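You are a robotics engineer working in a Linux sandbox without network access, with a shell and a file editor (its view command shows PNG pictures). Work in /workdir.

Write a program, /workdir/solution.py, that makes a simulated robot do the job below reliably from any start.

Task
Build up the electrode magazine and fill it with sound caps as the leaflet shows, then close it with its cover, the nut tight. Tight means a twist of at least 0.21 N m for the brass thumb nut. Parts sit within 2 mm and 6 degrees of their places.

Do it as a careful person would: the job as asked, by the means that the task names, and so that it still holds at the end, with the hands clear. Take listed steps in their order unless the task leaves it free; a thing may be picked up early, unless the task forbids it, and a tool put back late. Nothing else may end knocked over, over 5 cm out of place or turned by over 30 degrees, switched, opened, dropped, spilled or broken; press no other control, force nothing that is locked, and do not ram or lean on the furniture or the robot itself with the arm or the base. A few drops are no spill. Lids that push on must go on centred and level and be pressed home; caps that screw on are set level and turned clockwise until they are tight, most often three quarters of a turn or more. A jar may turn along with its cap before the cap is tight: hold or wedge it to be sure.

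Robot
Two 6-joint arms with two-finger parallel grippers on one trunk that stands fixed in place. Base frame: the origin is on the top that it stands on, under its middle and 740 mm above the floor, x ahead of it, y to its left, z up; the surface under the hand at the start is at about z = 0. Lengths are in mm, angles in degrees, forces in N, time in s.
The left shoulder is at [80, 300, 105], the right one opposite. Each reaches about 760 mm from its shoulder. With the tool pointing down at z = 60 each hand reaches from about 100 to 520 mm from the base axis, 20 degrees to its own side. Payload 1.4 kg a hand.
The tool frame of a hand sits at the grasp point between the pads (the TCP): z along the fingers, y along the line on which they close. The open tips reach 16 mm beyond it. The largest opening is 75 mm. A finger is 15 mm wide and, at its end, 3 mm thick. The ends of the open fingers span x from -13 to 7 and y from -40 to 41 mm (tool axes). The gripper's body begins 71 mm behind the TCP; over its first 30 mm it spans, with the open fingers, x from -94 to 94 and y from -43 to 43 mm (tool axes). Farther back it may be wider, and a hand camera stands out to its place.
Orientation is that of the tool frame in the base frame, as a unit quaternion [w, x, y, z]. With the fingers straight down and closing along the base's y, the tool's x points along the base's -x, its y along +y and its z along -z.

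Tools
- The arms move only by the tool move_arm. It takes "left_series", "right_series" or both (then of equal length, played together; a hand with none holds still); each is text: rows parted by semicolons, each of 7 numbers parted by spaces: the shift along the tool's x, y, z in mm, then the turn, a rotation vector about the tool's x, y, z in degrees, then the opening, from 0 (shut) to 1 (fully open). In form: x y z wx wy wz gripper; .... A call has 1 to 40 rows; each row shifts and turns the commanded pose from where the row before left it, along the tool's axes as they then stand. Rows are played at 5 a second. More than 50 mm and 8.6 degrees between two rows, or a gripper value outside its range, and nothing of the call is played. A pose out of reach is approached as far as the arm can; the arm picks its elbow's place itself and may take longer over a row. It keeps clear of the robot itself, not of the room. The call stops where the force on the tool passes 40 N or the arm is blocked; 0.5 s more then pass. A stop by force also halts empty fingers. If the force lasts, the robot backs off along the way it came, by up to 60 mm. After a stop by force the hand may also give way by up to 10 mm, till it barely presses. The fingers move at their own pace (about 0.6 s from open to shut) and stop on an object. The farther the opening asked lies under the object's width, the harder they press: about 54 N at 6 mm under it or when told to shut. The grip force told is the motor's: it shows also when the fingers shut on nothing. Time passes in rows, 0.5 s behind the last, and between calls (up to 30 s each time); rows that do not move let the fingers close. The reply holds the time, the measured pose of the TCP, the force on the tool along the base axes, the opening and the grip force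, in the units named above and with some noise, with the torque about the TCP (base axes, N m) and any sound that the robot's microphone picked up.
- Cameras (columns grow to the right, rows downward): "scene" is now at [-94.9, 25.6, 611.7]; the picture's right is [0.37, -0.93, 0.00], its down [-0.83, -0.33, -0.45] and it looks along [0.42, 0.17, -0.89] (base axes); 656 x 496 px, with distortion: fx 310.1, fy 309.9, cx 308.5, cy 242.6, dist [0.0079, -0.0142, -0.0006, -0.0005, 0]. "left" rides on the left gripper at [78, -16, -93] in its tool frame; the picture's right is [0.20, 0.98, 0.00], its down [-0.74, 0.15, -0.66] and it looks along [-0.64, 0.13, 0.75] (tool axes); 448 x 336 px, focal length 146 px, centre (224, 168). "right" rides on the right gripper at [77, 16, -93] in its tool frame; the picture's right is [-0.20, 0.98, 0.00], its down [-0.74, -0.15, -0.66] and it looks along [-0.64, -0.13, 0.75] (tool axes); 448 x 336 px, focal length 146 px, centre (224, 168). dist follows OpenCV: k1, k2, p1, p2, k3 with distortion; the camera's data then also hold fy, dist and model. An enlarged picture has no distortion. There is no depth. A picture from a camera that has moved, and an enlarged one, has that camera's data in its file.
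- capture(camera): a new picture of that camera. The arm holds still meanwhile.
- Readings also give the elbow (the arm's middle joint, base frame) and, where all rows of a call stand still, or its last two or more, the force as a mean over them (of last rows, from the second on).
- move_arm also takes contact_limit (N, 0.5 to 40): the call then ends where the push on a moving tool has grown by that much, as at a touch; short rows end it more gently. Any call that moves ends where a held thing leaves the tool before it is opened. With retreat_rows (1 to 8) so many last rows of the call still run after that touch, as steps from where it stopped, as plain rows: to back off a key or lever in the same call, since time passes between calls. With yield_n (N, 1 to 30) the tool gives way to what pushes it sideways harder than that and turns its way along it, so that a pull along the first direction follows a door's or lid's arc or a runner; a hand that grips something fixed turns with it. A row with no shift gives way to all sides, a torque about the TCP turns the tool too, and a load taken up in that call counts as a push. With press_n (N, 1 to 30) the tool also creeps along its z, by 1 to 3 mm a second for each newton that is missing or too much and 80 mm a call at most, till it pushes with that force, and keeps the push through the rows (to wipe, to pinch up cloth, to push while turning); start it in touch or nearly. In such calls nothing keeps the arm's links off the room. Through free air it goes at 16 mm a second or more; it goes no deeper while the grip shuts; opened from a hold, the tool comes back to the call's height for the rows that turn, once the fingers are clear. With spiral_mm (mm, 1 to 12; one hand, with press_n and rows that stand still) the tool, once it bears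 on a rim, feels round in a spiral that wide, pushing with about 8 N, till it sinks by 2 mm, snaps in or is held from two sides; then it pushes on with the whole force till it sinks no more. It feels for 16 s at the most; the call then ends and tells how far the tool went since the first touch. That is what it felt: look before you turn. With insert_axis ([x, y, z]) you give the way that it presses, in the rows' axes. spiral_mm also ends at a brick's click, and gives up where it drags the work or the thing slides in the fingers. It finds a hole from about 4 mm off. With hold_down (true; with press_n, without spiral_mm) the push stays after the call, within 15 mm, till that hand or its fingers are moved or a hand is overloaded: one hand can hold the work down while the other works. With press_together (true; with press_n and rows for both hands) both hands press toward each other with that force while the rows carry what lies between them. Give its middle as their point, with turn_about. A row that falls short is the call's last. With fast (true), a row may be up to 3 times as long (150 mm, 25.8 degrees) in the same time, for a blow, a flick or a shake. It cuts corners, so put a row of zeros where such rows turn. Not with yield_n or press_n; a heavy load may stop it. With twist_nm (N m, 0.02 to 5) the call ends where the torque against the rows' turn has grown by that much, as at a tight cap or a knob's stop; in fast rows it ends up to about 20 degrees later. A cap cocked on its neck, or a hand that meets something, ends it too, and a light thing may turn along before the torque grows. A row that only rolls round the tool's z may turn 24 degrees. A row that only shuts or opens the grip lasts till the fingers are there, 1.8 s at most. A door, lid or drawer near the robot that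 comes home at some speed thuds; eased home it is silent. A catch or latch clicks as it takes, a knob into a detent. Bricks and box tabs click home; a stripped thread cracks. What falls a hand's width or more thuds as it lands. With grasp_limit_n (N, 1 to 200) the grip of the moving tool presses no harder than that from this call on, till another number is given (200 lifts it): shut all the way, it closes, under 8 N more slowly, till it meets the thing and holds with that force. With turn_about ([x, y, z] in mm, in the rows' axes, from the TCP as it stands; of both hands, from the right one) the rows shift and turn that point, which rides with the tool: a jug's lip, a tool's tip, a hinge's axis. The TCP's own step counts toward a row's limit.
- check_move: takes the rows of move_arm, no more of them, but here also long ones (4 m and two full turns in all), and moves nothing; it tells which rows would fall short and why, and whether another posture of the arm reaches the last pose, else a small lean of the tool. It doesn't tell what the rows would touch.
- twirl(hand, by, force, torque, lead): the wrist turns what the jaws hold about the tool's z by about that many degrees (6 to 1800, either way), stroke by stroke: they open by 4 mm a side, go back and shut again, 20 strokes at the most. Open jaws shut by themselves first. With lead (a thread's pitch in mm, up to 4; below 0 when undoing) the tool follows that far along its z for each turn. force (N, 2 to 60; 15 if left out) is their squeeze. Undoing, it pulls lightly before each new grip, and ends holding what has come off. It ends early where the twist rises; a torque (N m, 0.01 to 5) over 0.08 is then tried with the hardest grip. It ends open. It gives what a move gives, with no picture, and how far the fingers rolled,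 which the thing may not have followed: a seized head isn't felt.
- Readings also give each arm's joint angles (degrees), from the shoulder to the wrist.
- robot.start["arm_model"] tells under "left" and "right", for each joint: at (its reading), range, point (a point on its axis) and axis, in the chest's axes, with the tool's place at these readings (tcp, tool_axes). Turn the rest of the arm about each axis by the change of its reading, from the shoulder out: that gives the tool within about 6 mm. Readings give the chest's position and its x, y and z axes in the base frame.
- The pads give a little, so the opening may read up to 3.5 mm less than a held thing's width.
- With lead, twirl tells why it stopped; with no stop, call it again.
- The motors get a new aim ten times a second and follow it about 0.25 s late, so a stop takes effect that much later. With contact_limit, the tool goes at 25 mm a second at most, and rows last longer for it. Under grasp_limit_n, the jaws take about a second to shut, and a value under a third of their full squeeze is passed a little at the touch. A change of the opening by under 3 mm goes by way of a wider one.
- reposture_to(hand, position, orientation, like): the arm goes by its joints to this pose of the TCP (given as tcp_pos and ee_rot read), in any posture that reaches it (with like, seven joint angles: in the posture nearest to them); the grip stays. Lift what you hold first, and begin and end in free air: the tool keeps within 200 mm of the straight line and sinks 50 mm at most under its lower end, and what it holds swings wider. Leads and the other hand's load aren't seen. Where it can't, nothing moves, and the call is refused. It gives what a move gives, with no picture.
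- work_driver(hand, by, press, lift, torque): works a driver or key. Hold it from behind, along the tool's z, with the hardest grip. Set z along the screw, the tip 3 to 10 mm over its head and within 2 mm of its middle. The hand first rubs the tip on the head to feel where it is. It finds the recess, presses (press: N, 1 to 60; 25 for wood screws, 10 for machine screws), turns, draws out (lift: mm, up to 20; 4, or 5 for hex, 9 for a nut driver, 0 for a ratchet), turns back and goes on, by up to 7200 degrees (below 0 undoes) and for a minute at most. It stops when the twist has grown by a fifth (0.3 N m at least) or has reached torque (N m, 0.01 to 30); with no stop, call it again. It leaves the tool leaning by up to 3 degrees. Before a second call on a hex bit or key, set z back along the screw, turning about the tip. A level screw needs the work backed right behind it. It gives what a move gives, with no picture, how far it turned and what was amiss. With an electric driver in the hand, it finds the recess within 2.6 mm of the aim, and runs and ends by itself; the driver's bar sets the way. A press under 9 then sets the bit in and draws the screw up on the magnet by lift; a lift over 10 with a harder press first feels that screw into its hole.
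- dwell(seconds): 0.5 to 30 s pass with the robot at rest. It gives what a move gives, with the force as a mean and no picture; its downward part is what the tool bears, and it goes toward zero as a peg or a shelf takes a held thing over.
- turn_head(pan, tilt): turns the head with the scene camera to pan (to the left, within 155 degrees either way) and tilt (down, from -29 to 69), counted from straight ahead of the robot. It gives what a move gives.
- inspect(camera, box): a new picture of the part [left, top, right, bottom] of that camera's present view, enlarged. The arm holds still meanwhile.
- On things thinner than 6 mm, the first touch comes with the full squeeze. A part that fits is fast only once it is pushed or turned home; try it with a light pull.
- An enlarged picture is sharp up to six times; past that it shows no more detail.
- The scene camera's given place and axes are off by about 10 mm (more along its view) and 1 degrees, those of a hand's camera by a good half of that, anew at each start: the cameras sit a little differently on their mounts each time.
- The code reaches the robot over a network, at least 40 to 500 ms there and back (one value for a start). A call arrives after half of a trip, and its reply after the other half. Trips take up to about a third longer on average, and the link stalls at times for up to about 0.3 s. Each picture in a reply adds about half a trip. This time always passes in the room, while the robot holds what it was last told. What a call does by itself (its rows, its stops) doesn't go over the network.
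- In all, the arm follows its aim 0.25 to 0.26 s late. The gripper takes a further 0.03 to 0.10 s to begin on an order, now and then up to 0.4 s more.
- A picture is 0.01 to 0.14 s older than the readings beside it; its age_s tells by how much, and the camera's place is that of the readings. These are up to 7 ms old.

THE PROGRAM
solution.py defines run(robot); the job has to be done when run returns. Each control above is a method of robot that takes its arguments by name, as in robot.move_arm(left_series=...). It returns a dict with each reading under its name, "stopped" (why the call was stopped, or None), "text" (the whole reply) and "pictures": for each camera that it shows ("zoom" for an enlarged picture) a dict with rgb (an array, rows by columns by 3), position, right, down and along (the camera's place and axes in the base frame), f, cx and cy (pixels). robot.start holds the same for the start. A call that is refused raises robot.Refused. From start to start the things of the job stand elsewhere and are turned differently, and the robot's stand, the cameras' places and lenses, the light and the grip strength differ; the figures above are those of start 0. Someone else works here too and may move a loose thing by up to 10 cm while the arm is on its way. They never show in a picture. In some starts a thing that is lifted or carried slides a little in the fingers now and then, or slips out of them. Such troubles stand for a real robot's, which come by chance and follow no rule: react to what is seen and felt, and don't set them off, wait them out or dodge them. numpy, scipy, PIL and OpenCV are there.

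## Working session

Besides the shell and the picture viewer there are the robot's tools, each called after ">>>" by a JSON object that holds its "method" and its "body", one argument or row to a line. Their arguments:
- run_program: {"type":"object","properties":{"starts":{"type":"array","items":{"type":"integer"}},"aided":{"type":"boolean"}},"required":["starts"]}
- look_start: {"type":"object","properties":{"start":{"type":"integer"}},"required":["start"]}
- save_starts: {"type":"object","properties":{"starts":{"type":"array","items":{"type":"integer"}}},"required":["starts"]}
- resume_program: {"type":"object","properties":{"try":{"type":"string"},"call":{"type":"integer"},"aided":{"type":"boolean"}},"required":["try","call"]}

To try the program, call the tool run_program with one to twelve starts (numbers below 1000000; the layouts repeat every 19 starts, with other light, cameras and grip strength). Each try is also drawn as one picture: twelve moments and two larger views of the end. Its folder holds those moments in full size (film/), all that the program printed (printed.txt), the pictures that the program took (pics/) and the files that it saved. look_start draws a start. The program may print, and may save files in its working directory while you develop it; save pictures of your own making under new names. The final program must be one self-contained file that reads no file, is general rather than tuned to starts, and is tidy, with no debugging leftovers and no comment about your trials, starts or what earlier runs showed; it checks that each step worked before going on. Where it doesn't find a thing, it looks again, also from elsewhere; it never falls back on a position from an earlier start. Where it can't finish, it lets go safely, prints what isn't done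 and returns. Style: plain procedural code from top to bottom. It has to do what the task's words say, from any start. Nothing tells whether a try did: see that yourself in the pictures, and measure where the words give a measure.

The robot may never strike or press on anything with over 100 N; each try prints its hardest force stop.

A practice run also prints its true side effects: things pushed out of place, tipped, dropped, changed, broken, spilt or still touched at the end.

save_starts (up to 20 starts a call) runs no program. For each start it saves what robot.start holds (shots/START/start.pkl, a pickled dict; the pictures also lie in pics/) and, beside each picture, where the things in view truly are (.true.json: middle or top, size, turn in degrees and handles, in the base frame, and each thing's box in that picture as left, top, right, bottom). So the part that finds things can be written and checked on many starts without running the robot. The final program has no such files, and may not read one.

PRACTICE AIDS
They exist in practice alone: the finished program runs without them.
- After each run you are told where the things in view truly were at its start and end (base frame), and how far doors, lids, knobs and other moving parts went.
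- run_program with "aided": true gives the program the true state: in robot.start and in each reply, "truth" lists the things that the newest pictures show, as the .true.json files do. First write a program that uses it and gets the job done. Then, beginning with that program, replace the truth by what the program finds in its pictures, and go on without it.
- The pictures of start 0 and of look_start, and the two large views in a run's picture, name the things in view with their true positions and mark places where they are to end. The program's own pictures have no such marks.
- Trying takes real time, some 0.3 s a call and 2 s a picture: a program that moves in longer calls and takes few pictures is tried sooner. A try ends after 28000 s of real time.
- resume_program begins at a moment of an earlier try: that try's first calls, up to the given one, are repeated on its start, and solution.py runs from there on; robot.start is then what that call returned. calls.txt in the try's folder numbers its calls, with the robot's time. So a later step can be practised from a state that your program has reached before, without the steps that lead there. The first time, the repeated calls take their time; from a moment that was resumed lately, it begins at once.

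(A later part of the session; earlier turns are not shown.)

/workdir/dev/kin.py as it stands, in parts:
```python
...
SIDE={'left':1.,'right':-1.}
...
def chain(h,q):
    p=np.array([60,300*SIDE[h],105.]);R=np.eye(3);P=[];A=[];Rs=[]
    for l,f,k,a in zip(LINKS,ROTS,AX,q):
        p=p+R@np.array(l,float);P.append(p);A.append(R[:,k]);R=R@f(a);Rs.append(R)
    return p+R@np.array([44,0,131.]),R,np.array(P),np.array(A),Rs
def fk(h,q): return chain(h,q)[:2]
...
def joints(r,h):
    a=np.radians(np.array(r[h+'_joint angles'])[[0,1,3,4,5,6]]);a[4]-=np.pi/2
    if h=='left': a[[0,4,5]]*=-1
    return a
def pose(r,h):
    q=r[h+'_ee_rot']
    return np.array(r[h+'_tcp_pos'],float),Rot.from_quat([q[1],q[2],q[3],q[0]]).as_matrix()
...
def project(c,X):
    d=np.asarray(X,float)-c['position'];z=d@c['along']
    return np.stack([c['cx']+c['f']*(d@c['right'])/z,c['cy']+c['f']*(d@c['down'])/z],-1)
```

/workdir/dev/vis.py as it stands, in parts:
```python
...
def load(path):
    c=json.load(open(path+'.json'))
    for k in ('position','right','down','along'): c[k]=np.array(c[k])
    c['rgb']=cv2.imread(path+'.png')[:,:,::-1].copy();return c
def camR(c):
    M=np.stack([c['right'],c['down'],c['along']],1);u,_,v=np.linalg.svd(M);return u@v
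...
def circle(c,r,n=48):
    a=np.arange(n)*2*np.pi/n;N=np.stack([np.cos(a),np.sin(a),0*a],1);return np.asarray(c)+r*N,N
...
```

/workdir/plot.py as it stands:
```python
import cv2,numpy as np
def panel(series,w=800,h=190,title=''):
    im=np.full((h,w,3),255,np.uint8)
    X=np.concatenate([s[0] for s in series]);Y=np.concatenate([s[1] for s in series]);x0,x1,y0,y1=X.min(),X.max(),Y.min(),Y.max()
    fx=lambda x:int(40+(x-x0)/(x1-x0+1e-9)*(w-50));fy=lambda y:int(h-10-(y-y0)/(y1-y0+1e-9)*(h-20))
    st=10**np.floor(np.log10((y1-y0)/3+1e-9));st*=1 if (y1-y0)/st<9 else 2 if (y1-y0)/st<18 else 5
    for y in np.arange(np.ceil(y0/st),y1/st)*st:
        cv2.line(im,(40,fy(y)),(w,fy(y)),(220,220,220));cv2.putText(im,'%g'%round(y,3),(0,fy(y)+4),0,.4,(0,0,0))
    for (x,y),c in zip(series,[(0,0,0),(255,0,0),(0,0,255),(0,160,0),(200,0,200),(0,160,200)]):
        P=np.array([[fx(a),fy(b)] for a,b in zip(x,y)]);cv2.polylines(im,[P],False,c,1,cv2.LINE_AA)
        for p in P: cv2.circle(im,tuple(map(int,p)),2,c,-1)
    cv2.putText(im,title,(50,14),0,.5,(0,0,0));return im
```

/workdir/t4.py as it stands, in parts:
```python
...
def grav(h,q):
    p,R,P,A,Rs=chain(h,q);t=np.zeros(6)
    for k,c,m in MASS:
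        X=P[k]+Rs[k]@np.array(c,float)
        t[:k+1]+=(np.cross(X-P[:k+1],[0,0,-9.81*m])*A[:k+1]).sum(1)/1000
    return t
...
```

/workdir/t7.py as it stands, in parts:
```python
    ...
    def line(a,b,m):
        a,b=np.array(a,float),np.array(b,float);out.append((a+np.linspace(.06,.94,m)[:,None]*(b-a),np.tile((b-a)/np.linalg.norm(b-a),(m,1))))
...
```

```bash
cd /workdir; cat >> dev/kin.py <<'E'
def best(r,h):
    q=joints(r,h);p,R=pose(r,h);P,Rq,O,A,_=chain(h,q)
    J=np.vstack([np.cross(A,P-O).T/.04,A.T/np.radians(.035),np.eye(6)/np.radians(.03)])
    e=np.r_[(p-P)/.04,Rot.from_matrix(R@Rq.T).as_rotvec()/np.radians(.035),np.zeros(6)]
    return q+np.linalg.lstsq(J,e,rcond=None)[0]
E
python3 - <<'E'
exec(open('dev/kin.py').read())
for s in (1,11):
    L=pickle.load(open(f'runs/010_start{s}/log.pkl','rb'));t=0
    for l in L:
        r=l['r'];print(l['tag'],'%.1f'%(r['time_s']-t),np.degrees(l['q']-best(r,'right')),pose(r,'right')[0]-fk('right',l['q'])[0] if l['tag'] not in 'DF' else '');t=r['time_s']
print(L[3]['r']['text'])
E
```

```text
init 1.2 [ 0.17 -0.93  1.18 -3.33 -0.36 -1.32] [-8.8 -1.5 -0.1]
A 1.7 [ 0.08  1.18 -1.5   1.41  1.14  0.78] [-1.01  2.16 -0.48]
A 1.6 [-0.28 -1.28  0.68 -1.3  -1.33 -0.73] [-2.3 -1.9 -3.8]
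A 1.7 [ 0.11  1.09 -1.15  1.3   1.07  0.85] [0.19 1.86 0.62]
A 1.7 [-0.21 -1.42  0.66 -1.11 -1.26 -0.7 ] [-1.6 -2.1 -4.6]
A 1.6 [ 0.09  0.98 -1.23  1.47  1.02  0.73] [ 0.49  1.96 -0.28]
A 1.7 [-0.37 -1.72  0.94 -1.16 -1.25 -0.73] [-0.6 -1.  -4.9]
A 1.6 [ 0.17  0.76 -1.07  1.37  1.04  0.56] [ 0.79  1.76 -0.78]
A 1.7 [-0.23 -1.53  0.81 -1.13 -1.24 -0.66] [-1.  -1.9 -4.5]
A 1.7 [ 0.08  0.86 -1.05  1.34  1.13  0.61] [ 0.69  2.46 -0.18]
A 1.6 [-0.26 -1.46  0.84 -1.16 -1.35 -0.83] [-1.  -1.9 -4. ]
E 1.9 [ 0.42  0.98 -1.03  1.17  1.24  0.77] [0.19 0.66 0.52]
E 1.8 [-0.27 -1.44  0.75 -1.18 -1.16 -0.62] [-1.5 -1.5 -4.3]
E 1.9 [ 0.28  0.97 -0.98  1.17  1.04  0.56] [0.39 1.06 0.72]
E 1.8 [-0.41 -1.75  1.26 -1.49 -1.2  -0.74] [-0.6 -0.7 -3.7]
E 1.9 [ 0.14  0.85 -0.83  0.99  1.05  0.7 ] [0.29 1.76 0.72]
E 1.9 [-0.39 -1.46  0.8  -1.18 -1.16 -0.63] [-1.3 -0.8 -4.2]
E 1.8 [ 0.08  0.97 -1.18  1.36  1.08  0.62] [ 0.19  2.26 -0.18]
E 1.9 [-0.32 -1.29  0.79 -1.13 -1.18 -0.54] [-1.1 -1.3 -3.3]
E 1.9 [ 0.12  1.18 -1.3   1.48  1.04  0.58] [0.19 1.96 0.42]
E 1.8 [-0.27 -1.64  1.21 -1.53 -1.18 -0.63] [-0.9 -1.5 -3.3]
D 1.3 [-0.01 -1.61  1.15 -1.47 -1.16 -0.63] 
D 1.2 [ 0.1  -1.56  1.08 -1.42 -0.97 -0.63] 
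D 1.3 [ 0.12 -1.58  1.08 -1.41 -0.98 -0.65] 
D 1.2 [ 0.2  -1.58  1.08 -1.41 -0.98 -0.65] 
D 1.3 [ 0.24 -1.57  1.07 -1.41 -0.98 -0.62] 
D 1.3 [ 0.32 -1.56  1.06 -1.42 -0.98 -0.62] 
D 1.2 [ 0.33 -1.54  1.04 -1.44 -0.98 -0.65] 
D 1.3 [ 0.33 -1.53  1.   -1.4  -1.   -0.63] 
D 1.3 [ 0.39 -1.52  0.99 -1.41 -0.99 -0.64] 
D 1.2 [ 0.4  -1.5   1.01 -1.43 -0.96 -0.52] 
D 1.4 [ 0.41 -1.47  0.98 -1.41 -0.94 -0.5 ] 
D 1.2 [ 0.41 -1.46  0.94 -1.43 -0.94 -0.54] 
D 1.3 [ 0.45 -1.46  0.94 -1.43 -0.96 -0.55] 
D 1.2 [ 0.52 -1.44  0.89 -1.4  -0.96 -0.56] 
D 1.3 [ 0.48 -1.47  0.89 -1.37 -0.96 -0.56] 
D 1.3 [ 0.32 -1.43  0.86 -1.35 -0.92 -0.52] 
D 1.2 [ 0.37 -1.42  0.85 -1.36 -0.94 -0.53] 
D 1.3 [ 0.43 -1.42  0.85 -1.36 -0.93 -0.53] 
D 1.3 [ 0.49 -1.39  0.82 -1.35 -0.87 -0.39] 
D 1.3 [ 0.56 -1.38  0.83 -1.35 -0.87 -0.4 ] 
D 1.2 [ 0.65 -1.33  0.79 -1.34 -0.87 -0.39] 
D 1.3 [ 0.66 -1.33  0.79 -1.34 -0.88 -0.42] 
D 1.3 [ 0.46 -1.33  0.81 -1.34 -0.89 -0.44] 
D 1.2 [ 0.54 -1.33  0.81 -1.34 -0.89 -0.44] 
init 1.3 [ 0.21 -1.16  1.15 -3.37 -0.35 -1.31] [-9.1 -1.7 -1.4]
B 1.2 [ 0.26  1.31 -1.53  1.88  1.75  1.1 ] [0.79 2.86 0.02]
B 1.3 [-0.51 -1.86  0.93 -1.83 -1.74 -1.3 ] [-3.5 -1.5 -5.8]
B 1.2 [ 0.26  1.42 -1.36  1.77  1.43  1.01] [1.19 2.06 1.42]
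B 1.2 [-0.31 -1.94  1.07 -1.9  -1.45 -1.01] [-3.1 -1.9 -5.6]
B 1.2 [ 0.45  1.09 -0.99  1.6   1.72  1.08] [2.19 1.86 1.32]
B 1.2 [-0.41 -1.92  1.08 -2.02 -1.67 -1.1 ] [-3.6 -2.  -5.4]
B 1.2 [ 0.38  1.25 -1.12  1.65  1.54  1.11] [1.79 1.66 1.62]
B 1.2 [-0.14 -1.72  0.86 -1.86 -1.37 -1.14] [-3.9 -2.6 -5.4]
B 1.2 [ 0.31  1.41 -1.54  1.94  1.53  1.2 ] [1.09 1.86 0.62]
B 1.2 [-0.32 -1.99  1.29 -1.99 -1.56 -1.22] [-2.5 -2.  -4.9]
C 1.2 [ 0.29  1.45 -1.46  1.85  1.48  1.18] [1.09 1.86 1.12]
C 1.3 [-0.25 -1.93  1.03 -1.85 -1.48 -1.14] [-3.1 -2.2 -5.7]
C 1.2 [ 0.26  1.58 -1.6   1.94  1.48  1.06] [0.79 2.16 1.22]
C 1.3 [-0.22 -1.67  0.84 -1.75 -1.49 -1.23] [-3.5 -2.4 -5.2]
C 1.2 [ 0.18  1.27 -1.35  1.87  1.42  1.09] [1.59 2.46 0.72]
C 1.2 [-0.41 -1.95  1.12 -1.94 -1.68 -1.31] [-3.1 -1.8 -5.4]
F 1.1 [-0.03 -1.36  0.58 -1.18 -1.21 -0.64] 
F 1.2 [ 0.03 -1.33  0.56 -1.04 -1.25 -0.65] 
F 1.1 [-0.07 -1.31  0.55 -1.07 -1.28 -0.68] 
F 1.3 [ 0.03 -1.27  0.52 -1.06 -1.24 -0.67] 
F 1.1 [ 0.1  -1.31  0.47 -0.98 -0.95 -0.63] 
F 1.2 [ 0.15 -1.31  0.47 -0.98 -0.94 -0.65] 
F 1.1 [ 0.16 -1.29  0.47 -0.99 -0.96 -0.62] 
F 1.2 [ 0.26 -1.24  0.48 -1.03 -0.96 -0.62] 
F 1.2 [ 0.32 -1.24  0.47 -1.04 -0.96 -0.63] 
F 1.2 [ 0.39 -1.24  0.48 -1.04 -0.95 -0.63] 
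F 1.1 [ 0.4  -1.22  0.48 -1.04 -0.97 -0.5 ] 
F 1.0 [ 0.47 -1.19  0.45 -1.03 -0.96 -0.5 ] 
F 1.3 [ 0.46 -1.2   0.4  -0.97 -0.97 -0.54] 
F 1.2 [ 0.38 -1.18  0.43 -0.99 -0.95 -0.57] 
F 1.1 [ 0.45 -1.14  0.41 -0.98 -0.95 -0.52] 
F 1.1 [ 0.46 -1.13  0.38 -0.99 -0.97 -0.5 ] 
F 1.2 [ 0.37 -1.13  0.35 -0.94 -0.94 -0.52] 
F 1.1 [ 0.39 -1.13  0.38 -0.99 -0.92 -0.56] 
F 1.1 [ 0.46 -1.13  0.38 -0.99 -0.92 -0.51] 
F 1.1 [ 0.37 -1.13  0.37 -0.94 -0.95 -0.48] 
low 1.3 [-0.15 -1.28  0.91 -2.43 -1.59 -1.56] [-6.9 -2.  -1.9]
low 1.2 [-0.07 -0.31  1.1  -2.31 -1.17 -0.75] [-4.6 -2.   3. ]
low 1.1 [-0.09  0.7   0.93 -2.05 -1.17 -0.72] [-3.2 -2.1  6.6]
low 1.1 [-0.05  0.86  0.94 -1.72 -1.14 -0.65] [-1.3 -2.5  7.4]
time_s: 5.0
left_tcp_pos: [399.4, 292.4, 111.2]
left_ee_rot: [0.001, -0.004, 1.0, -0.009]
left_contact_force: [-0.7, -0.2, -0.4]
left_torque: [0.0, 0.0, 0.05]
left_opening: 74.9
left_gripper_force: 0.2
left_joint angles: [0.7, 24.7, 0.0, 77.5, 77.7, 89.0, 1.1]
left_elbow: [190.0, 297.9, 345.0]
right_tcp_pos: [381.6, -269.6, 108.2]
right_ee_rot: [0.111, -0.082, 0.99, -0.005]
right_contact_force: [-7.5, -1.6, -3.0]
right_torque: [0.07, -0.14, 0.06]
right_opening: 74.9
right_gripper_force: 0.1
right_joint angles: [6.3, 8.9, 0.0, 97.9, 60.4, 90.9, -3.2]
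right_elbow: [120.9, -293.0, 365.9]
chest position: [-0.1, -0.0, 105.0]
chest axes: [[1.0, 0.0, 0.0], [0.0, 1.0, 0.0], [0.0, 0.0, 1.0]]
head pan, tilt: [25.9, 54.8]
```

```bash
cd /workdir; python3 - <<'E'
exec(open('dev/kin.py').read());exec(open('dev/vis.py').read());exec(open('t4.py').read().split("if __name__")[0].split("\n",1)[1])
np.set_printoptions(precision=3)
for st in (1,3):
  L=pickle.load(open(f'runs/006_start{st}/log.pkl','rb'))
  if st==1: print({k:v for k,v in L[0]['zoom'].items() if k!='rgb'})
  for h in SIDE:
    A=[];b=[];Rs=[]
    for l in L:
        if l['h']!=h: continue
        p,R=fk(h,best(l['r2'],h));c=l['full'];A.append(np.hstack([R,np.eye(3)]));b.append(c['position']-p);Rs.append(Rot.from_matrix(R.T@camR(c)))
    A=np.vstack(A);b=np.concatenate(b);x=np.linalg.lstsq(A,b,rcond=None)[0];m=Rot.concatenate(Rs).mean()
    print(st,h,x,(A@x-b).reshape(-1,3).std(0),np.degrees(m.as_rotvec()),np.degrees((Rot.concatenate(Rs)*m.inv()).as_rotvec()).std(0))
    E=np.array([np.degrees(l['q']-best(l['r2'],h)) for l in L if l['h']==h]);D=np.array([np.degrees(l['q']-l['prev']) for l in L if l['h']==h]);T=np.array([grav(h,l['q']) for l in L if l['h']==h])
    for j in range(6):
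        m=np.abs(D[:,j])>3.5;s=np.sign(D[m,j]);X=np.stack([s,s*np.abs(T[m,j]),T[m,j]],1);k=np.linalg.solve(X.T@X+np.diag([0,.3,.3]),X.T@E[m,j]);print('   ',j,k,(X@k-E[m,j]).std().round(2),T[:,j].min().round(1),T[:,j].max().round(1))
for i in range(0,19,3):
    s=pickle.load(open(f'shots/{i}/start.pkl','rb'))
    for h in SIDE:
        p,R=fk(h,best(s,h));c=s['pictures'][h];print(i,h,R.T@(c['position']-p),np.degrees(Rot.from_matrix(R.T@camR(c)).as_rotvec()),c['f'],c['cx'],c['cy'])
E
```

```text
{'position': array([159.8, -98.9, 228.7]), 'right': array([-0.854,  0.516,  0.066]), 'down': array([0.367, 0.508, 0.779]), 'along': array([ 0.369,  0.69 , -0.623]), 'f': 459.5, 'cx': 242.8, 'cy': 323.4, 'age_s': 0.028}
1 left [ 77.457 -15.995 -93.603  -0.384  -0.458   0.189] [0.123 0.08  0.12 ] [-34.402 -27.933  74.656] [0.04  0.033 0.036]
    0 [0.289 0.    0.   ] 0.11 0.0 0.0
    1 [-0.159  0.198 -0.032] 0.24 1.3 8.1
    2 [ 1.894 -0.128 -0.041] 0.28 5.1 5.8
    3 [ 1.355 -0.05  -0.037] 0.15 -0.0 0.9
    4 [ 1.008 -0.017 -0.169] 0.12 -0.4 0.1
    5 [ 0.959 -0.     0.   ] 0.21 -0.0 0.0
1 right [ 77.401  16.067 -93.501  -1.114   0.501   0.173] [0.155 0.145 0.163] [-29.52 -36.23  96.76] [0.016 0.026 0.023]
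    0 [0.16 0.   0.  ] 0.22 0.0 0.0
    1 [ 0.173  0.13  -0.03 ] 0.29 3.6 11.2
    2 [-2.673  0.664 -0.046] 0.39 5.2 6.2
    3 [ 1.11   0.197 -0.127] 0.18 0.1 1.2
    4 [ 1.232 -0.13  -0.017] 0.13 -0.3 0.3
    5 [ 0.685  0.    -0.   ] 0.17 -0.0 0.0
3 left [ 77.423 -16.07  -93.596   0.031   0.664   0.173] [0.168 0.09  0.168] [-34.316 -27.949  74.68 ] [0.047 0.036 0.038]
    0 [0.416 0.    0.   ] 0.36 0.0 0.0
    1 [ 0.363  0.11  -0.019] 0.23 -0.3 7.7
    2 [ 1.747 -0.145  0.006] 0.26 5.3 6.0
    3 [ 0.64   0.691 -0.057] 0.31 0.3 1.0
    4 [ 1.007  0.149 -0.137] 0.25 -0.4 0.2
    5 [0.737 0.    0.   ] 0.36 -0.0 0.0
3 right [ 77.474  16.094 -93.458   1.312   0.36    0.288] [0.147 0.149 0.16 ] [-29.491 -36.227  96.865] [0.054 0.048 0.029]
    0 [0.367 0.    0.   ] 0.27 0.0 0.0
    1 [ 0.205  0.159 -0.044] 0.3 3.4 11.1
    2 [ 1.514 -0.053 -0.011] 0.47 5.2 6.2
    3 [ 0.935  0.327 -0.185] 0.34 0.1 1.2
    4 [0.913 0.28  0.04 ] 0.12 -0.2 0.4
    5 [ 0.975 -0.     0.   ] 0.15 -0.0 0.0
0 left [ 76.933 -15.672 -93.576] [-34.373 -27.981  74.725] 146.3 224.0 168.0
0 right [ 76.568  15.762 -93.538] [-29.468 -36.24   96.81 ] 146.3 224.0 168.0
3 left [ 77.462 -15.18  -93.748] [-34.284 -27.917  74.679] 146.3 224.0 168.0
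3 right [ 76.08   16.444 -93.688] [-29.401 -36.194  96.843] 146.3 224.0 168.0
6 left [ 77.114 -16.469 -93.501] [-34.297 -27.981  74.695] 146.3 224.0 168.0
6 right [ 77.89   15.202 -93.428] [-29.442 -36.181  96.885] 146.3 224.0 168.0
9 left [ 76.883 -15.469 -93.44 ] [-34.413 -27.919  74.802] 146.3 224.0 168.0
9 right [ 76.428  15.69  -93.686] [-29.632 -36.245  96.988] 146.3 224.0 168.0
12 left [ 76.959 -15.617 -93.644] [-34.338 -27.928  74.639] 146.3 224.0 168.0
12 right [ 76.312  15.624 -93.714] [-29.518 -36.194  96.827] 146.3 224.0 168.0
15 left [ 77.653 -16.508 -93.565] [-34.33  -28.04   74.635] 146.3 224.0 168.0
15 right [ 78.907  15.852 -93.309] [-29.52  -36.249  96.723] 146.3 224.0 168.0
18 left [ 77.114 -15.88  -93.576] [-34.192 -27.922  74.69 ] 146.3 224.0 168.0
18 right [ 76.401  15.377 -93.587] [-29.354 -36.211  96.764] 146.3 224.0 168.0
```

```bash
cd /workdir; python3 - <<'E'
exec(open('dev/kin.py').read());exec(open('dev/vis.py').read())
L=pickle.load(open('runs/008_start0/log.pkl','rb'));print(L[0]['truth'][0]);print({k:v for k,v in L[0]['full'].items() if k!='rgb'});print({k:v for k,v in L[0]['tiles'][0].items() if k!='rgb'})
import json;print(json.load(open('shots/0/pics/000_scene.true.json'))['things'][0])
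rows=[]
for st in (0,1,4,7,8,9,12,15):
    L=pickle.load(open(f'runs/008_start{st}/log.pkl','rb'));seen={}
    for l in L[:4]:
        for t in l['truth']:
            key=(t['name'],tuple(t['centre']))
            for c in l['tiles']:
                u,v=project(c,t['centre'])
                if 60<u<596 and 60<v<440 and key not in seen: seen[key]=c['rgb'][int(v)-55:int(v)+55,int(u)-55:int(u)+55]
    ims=[]
    for n,m in (('cover',1),('nut',1),('red',1),('silver',4),('copper',4),('burnt',2)):
        a=[v for k,v in seen.items() if n in k[0]][:m];ims+=a+[np.zeros((110,110,3),np.uint8)]*(m-len(a))
    rows.append(np.hstack(ims))
cv2.imwrite('pics/a.png',cv2.resize(np.vstack(rows)[:,:,::-1],None,fx=1.25,fy=1.25,interpolation=cv2.INTER_CUBIC))
E
```

```text
{'name': 'black cap carrier', 'centre': [268.0, 371.0, 13.0], 'size': [143.0, 143.0, 25.0], 'yaw': 29.0, 'tilt': 0, 'foot_top_z': [0.0, 25.0]}
{'position': array([-86.7,  34.1, 622.3]), 'right': array([ 0.42, -0.91,  0.  ]), 'down': array([-0.74, -0.35, -0.57]), 'along': array([ 0.52,  0.24, -0.82]), 'f': 310.1, 'cx': 308.5, 'cy': 242.6, 'fy': 309.9, 'dist': array([ 0.01, -0.01, -0.  , -0.  ,  0.  ]), 'model': 'radial', 'age_s': 0.036}
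{'position': array([-86.7,  34.1, 622.3]), 'right': array([ 0.42, -0.91,  0.  ]), 'down': array([-0.74, -0.35, -0.57]), 'along': array([ 0.52,  0.24, -0.82]), 'f': 904.8, 'cx': 738.8, 'cy': 454.3, 'age_s': 0.026}
{'name': 'black cap carrier', 'centre': [268.0, 371.0, 13.0], 'size': [143.0, 143.0, 25.0], 'yaw': 29.0, 'tilt': 0, 'foot_top_z': [0.0, 25.0], 'box': [221, 167, 264, 217]}
```

View /workdir/pics/a.png

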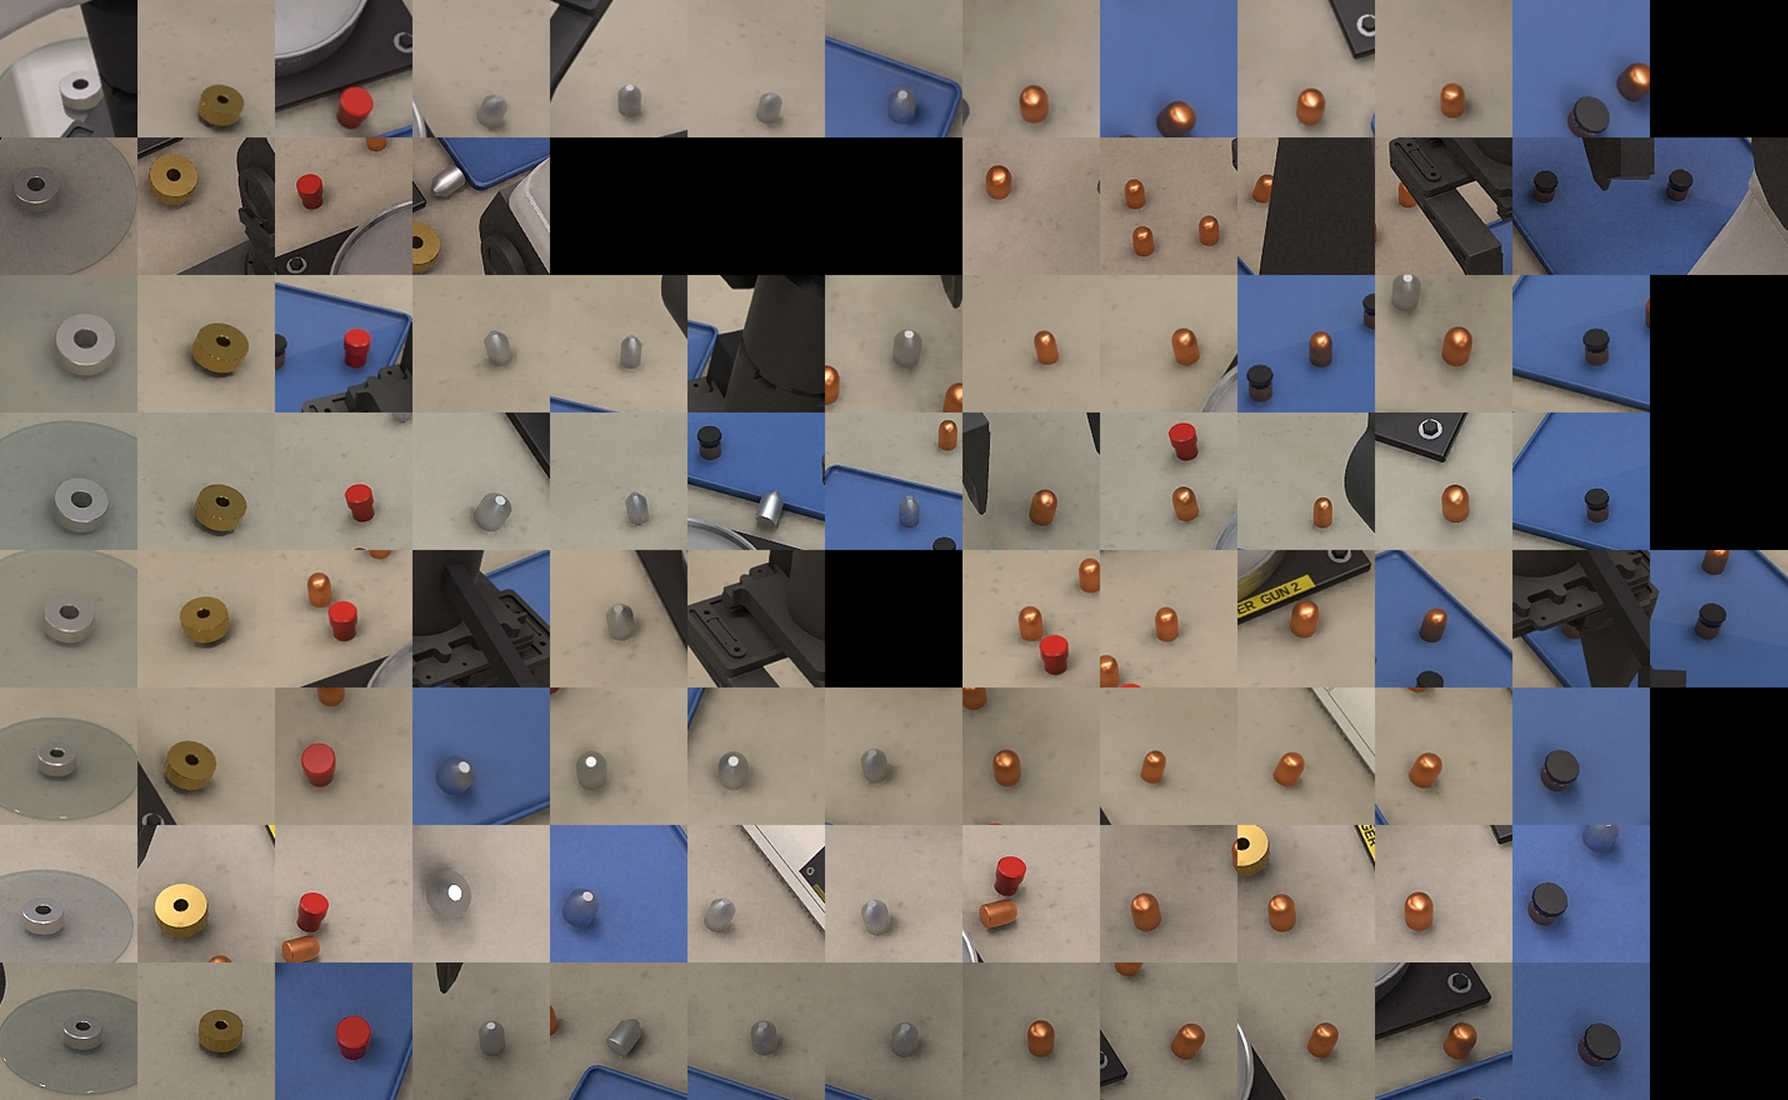

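```bash
mkdir -p /workdir/src; cd /workdir
cat > src/p1_geometry.py <<'E'
"""Build up, fill and close the electrode magazine.

The arms' readings are some millimetres and degrees off, so every part and every seat is measured
with the hand cameras: outline models are fitted to the edges in enlarged pictures, and a Kalman
filter learns the errors of the arms and cameras from those fits. Lengths are in mm, angles in
radians, poses are 4 x 4 matrices, and a part's frame lies in its foot with z along its axis.
"""
from types import SimpleNamespace

import cv2
import numpy as np
from scipy import ndimage
from scipy.spatial.transform import Rotation

DEG = np.pi / 180
UP = np.array([0.0, 0.0, 1.0])

# ---------------------------------------------------------------------------------------------
# Poses and arm kinematics
# ---------------------------------------------------------------------------------------------

SIDE = {"left": 1.0, "right": -1.0}
OTHER = {"left": "right", "right": "left"}
SHOULDER = {hand: np.array([60.0, 300.0 * side, 105.0]) for hand, side in SIDE.items()}
LINKS = np.array([[0, 0, 0], [20, 0, 0], [0, 0, 264], [-60, 0, 245], [0, 0, 74], [0, 0, 35.3]])
JOINT_AXES = (2, 1, 1, 1, 0, 2)
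FLANGE_TO_TCP = np.array([44.0, 0.0, 131.0])
JOINT_RANGE = DEG * np.array([[-148, -88, 2, -88, -88, -118], [148, 118, 175, 88, 88, 118]])
LINK_MASSES = ((1, (0, 0, 132), 1.47), (2, (-50, 0, 120), 0.98), (3, (-20, 0, 60), 0.47),
               (4, (0, 0, 30), 0.4), (5, (0, 0, 50), 0.7))


def shift(x=0.0, y=0.0, z=0.0):
    pose = np.eye(4)
    pose[:3, 3] = x, y, z
    return pose


def turn(axis, angle):
    """Pose, or array of poses, turned about the x (0), y (1) or z (2) axis."""
    pose = np.zeros(np.shape(angle) + (4, 4))
    i, j = (axis + 1) % 3, (axis + 2) % 3
    pose[..., axis, axis] = pose[..., 3, 3] = 1
    pose[..., i, i] = pose[..., j, j] = np.cos(angle)
    pose[..., j, i] = np.sin(angle)
    pose[..., i, j] = -pose[..., j, i]
    return pose


def nudge(step):
    """Pose, or array of poses, from a shift followed by a rotation vector."""
    step = np.asarray(step, float)
    pose = np.zeros(step.shape[:-1] + (4, 4))
    pose[..., :3, :3] = Rotation.from_rotvec(step[..., 3:]).as_matrix()
    pose[..., :3, 3] = step[..., :3]
    pose[..., 3, 3] = 1
    return pose


def step_between(start, end):
    """The step for which start @ nudge(step) is end."""
    pose = np.linalg.inv(start) @ end
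    return np.concatenate([pose[..., :3, 3], Rotation.from_matrix(pose[..., :3, :3]).as_rotvec()], -1)


def place(pose, points):
    """Points given in the frame of a pose, or of each of many poses, seen from outside."""
    return np.asarray(points, float) @ np.swapaxes(pose[..., :3, :3], -1, -2) + pose[..., None, :3, 3]


def length(vectors):
    return np.linalg.norm(vectors, axis=-1)


def heading(vector):
    return np.arctan2(vector[..., 1], vector[..., 0])


def lean(pose):
    return np.arccos(np.clip(pose[..., 2, 2], -1, 1))


def link_frames(hand, q):
    """The frames of the six joints and of the tool, for one or many sets of joint angles."""
    pose, frames = shift(*SHOULDER[hand]), []
    for index, axis in enumerate(JOINT_AXES):
        pose = pose @ shift(*LINKS[index]) @ turn(axis, q[..., index])
        frames.append(pose)
    return frames + [pose @ shift(*FLANGE_TO_TCP)]


def forward(hand, q):
    return link_frames(hand, q)[-1]


def inverse(hand, pose):
    """Joint angles for one or many tool poses; NaN where the arm is too short."""
    wrist = pose[..., :3, 3] - pose[..., :3, :3] @ (FLANGE_TO_TCP + LINKS[5]) - SHOULDER[hand]
    swing = heading(wrist)
    rest = turn(2, -swing) @ pose
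    pitch = np.arctan2(rest[..., 0, 2], rest[..., 2, 2]) % (2 * np.pi)
    out = length(wrist[..., :2]) - LINKS[1, 0] - LINKS[4, 2] * np.sin(pitch)
    high = wrist[..., 2] - LINKS[4, 2] * np.cos(pitch)
    upper, fore = LINKS[2, 2], length(LINKS[3])
    cosine = (out ** 2 + high ** 2 - upper ** 2 - fore ** 2) / (2 * upper * fore)
    bend = np.arccos(np.where(np.abs(cosine) < 1, cosine, np.nan))
    shoulder = np.arctan2(out, high) - np.arctan2(fore * np.sin(bend), upper + fore * np.cos(bend))
    elbow = bend + np.arctan2(-LINKS[3, 0], LINKS[3, 2])
    return np.stack([swing, shoulder, elbow, pitch - shoulder - elbow,
                     -np.arcsin(np.clip(rest[..., 1, 2], -1, 1)),
                     np.arctan2(rest[..., 1, 0], rest[..., 1, 1])], -1)


def joint_room(q):
    """How far the joints are from their stops and from a straight elbow; below 0 is out of reach."""
    room = np.minimum(q - JOINT_RANGE[0], JOINT_RANGE[1] - q)
    room[..., 2] = np.minimum(room[..., 2], q[..., 2] - 22 * DEG)
    return np.nan_to_num(room.min(-1), nan=-1.0)


def gravity_torques(hand, q):
    frames = link_frames(hand, q)
    torques = np.zeros(6)
    for link, centre, mass in LINK_MASSES:
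        weight_at = place(frames[link], [centre])[0]
        for joint in range(link + 1):
            arm, axis = weight_at - frames[joint][:3, 3], frames[joint][:3, JOINT_AXES[joint]]
            torques[joint] += 9.81e-3 * mass * (arm[0] * axis[1] - arm[1] * axis[0])
    return torques


def tool_turn(yaw, tilt, roll=0.0):
    """Fingers down, swung out by tilt toward the heading yaw, then rolled about their own line."""
    return turn(2, yaw) @ turn(1, np.pi - np.asarray(tilt)) @ turn(2, roll)


def read_joints(reply, hand):
    """Joint angles of a reply, sharpened by the more finely told place of the tool."""
    q = DEG * np.array(reply[hand + "_joint angles"])[[0, 1, 3, 4, 5, 6]] - [0, 0, 0, 0, np.pi / 2, 0]
    q[[0, 4, 5]] *= -SIDE[hand]
    frames = link_frames(hand, q)
    tcp = frames[-1][:3, 3]
    levers = np.array([np.cross(frame[:3, axis], tcp - frame[:3, 3])
                       for frame, axis in zip(frames, JOINT_AXES)]).T
    miss = np.array(reply[hand + "_tcp_pos"]) - tcp
    return q + levers.T @ np.linalg.solve(levers @ levers.T + 80 ** 2 * np.eye(3), miss)
E
cat > lib.py <<'E'
import glob,pickle,json,time,sys
for f in sorted(glob.glob('/workdir/src/p*.py')): exec(compile(open(f).read(),f,'exec'))
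np.set_printoptions(precision=2,suppress=True,linewidth=200)
def loadpic(path):
    c=json.load(open(path+'.json'))
    for k in ('position','right','down','along'): c[k]=np.array(c[k])
    c['rgb']=cv2.imread(path+'.png')[:,:,::-1].copy();return c
def dots(im,uv,col=(0,255,0),scale=1,r=12):
    for u,v in uv:
        if abs(u)<5000 and abs(v)<5000: cv2.circle(im,(int((u+.5)*scale*16-8),int((v+.5)*scale*16-8)),r,col,-1,cv2.LINE_AA,4)
def big(rgb,scale=1): return cv2.resize(np.ascontiguousarray(rgb[:,:,::-1]).astype(np.uint8),None,fx=scale,fy=scale,interpolation=cv2.INTER_CUBIC)
def grid(ims,cols,path='/workdir/pics/a.png'):
    h=max(i.shape[0] for i in ims);w=max(i.shape[1] for i in ims);ims=[np.pad(i,((0,h-i.shape[0]),(0,w-i.shape[1]),(0,0))) for i in ims]
    while len(ims)%cols: ims.append(0*ims[0])
    cv2.imwrite(path,np.vstack([np.hstack(ims[i:i+cols]) for i in range(0,len(ims),cols)]))
E
python3 - <<'E'
exec(open('/workdir/lib.py').read())
q=DEG*np.array([10,20,80,60,15,30.]);T=forward('right',q);print(np.degrees(inverse('right',T)),gravity_torques('right',q))
print(tool_turn(0,0),tool_turn(0,30*DEG))
t=time.time();[forward('right',q) for _ in range(1000)];print(time.time()-t)
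L=pickle.load(open('runs/007_start1/log.pkl','rb'))
ims=[]
for i in (0,4,6,8,10,14,16,18):
    l=L[i];h=l['cam'];c=l['zoom'];w=l['r'][h+'_opening'];im=big(c['rgb'],1);T=forward(h,read_joints(l['r'],h))
    X=place(T,[[7,s*(w/2+t),16] for s in (-1,1) for t in (0,3)]);d=X-c['position'];z=d@c['along']
    dots(im,np.stack([c['cx']+c['f']*(d@c['right'])/z,c['cy']+c['f']*(d@c['down'])/z],-1),r=20);ims.append(im);print(h,w,c['f'])
grid(ims,4)
E
```

```text
[10. 20. 80. 60. 15. 30.] [ 0.    8.69  5.78  0.69 -0.17 -0.  ]
[[-1.  0.  0.  0.]
 [ 0.  1.  0.  0.]
 [-0.  0. -1.  0.]
 [ 0.  0.  0.  1.]] [[-0.87  0.    0.5   0.  ]
 [ 0.    1.    0.    0.  ]
 [-0.5   0.   -0.87  0.  ]
 [ 0.    0.    0.    1.  ]]
0.05148434638977051
left 75.0 504.3
left 38.1 504.3
left 18.9 504.3
left 0.0 504.3
right 75.0 504.3
right 36.9 504.3
right 18.9 504.3
right 0.0 504.3
```

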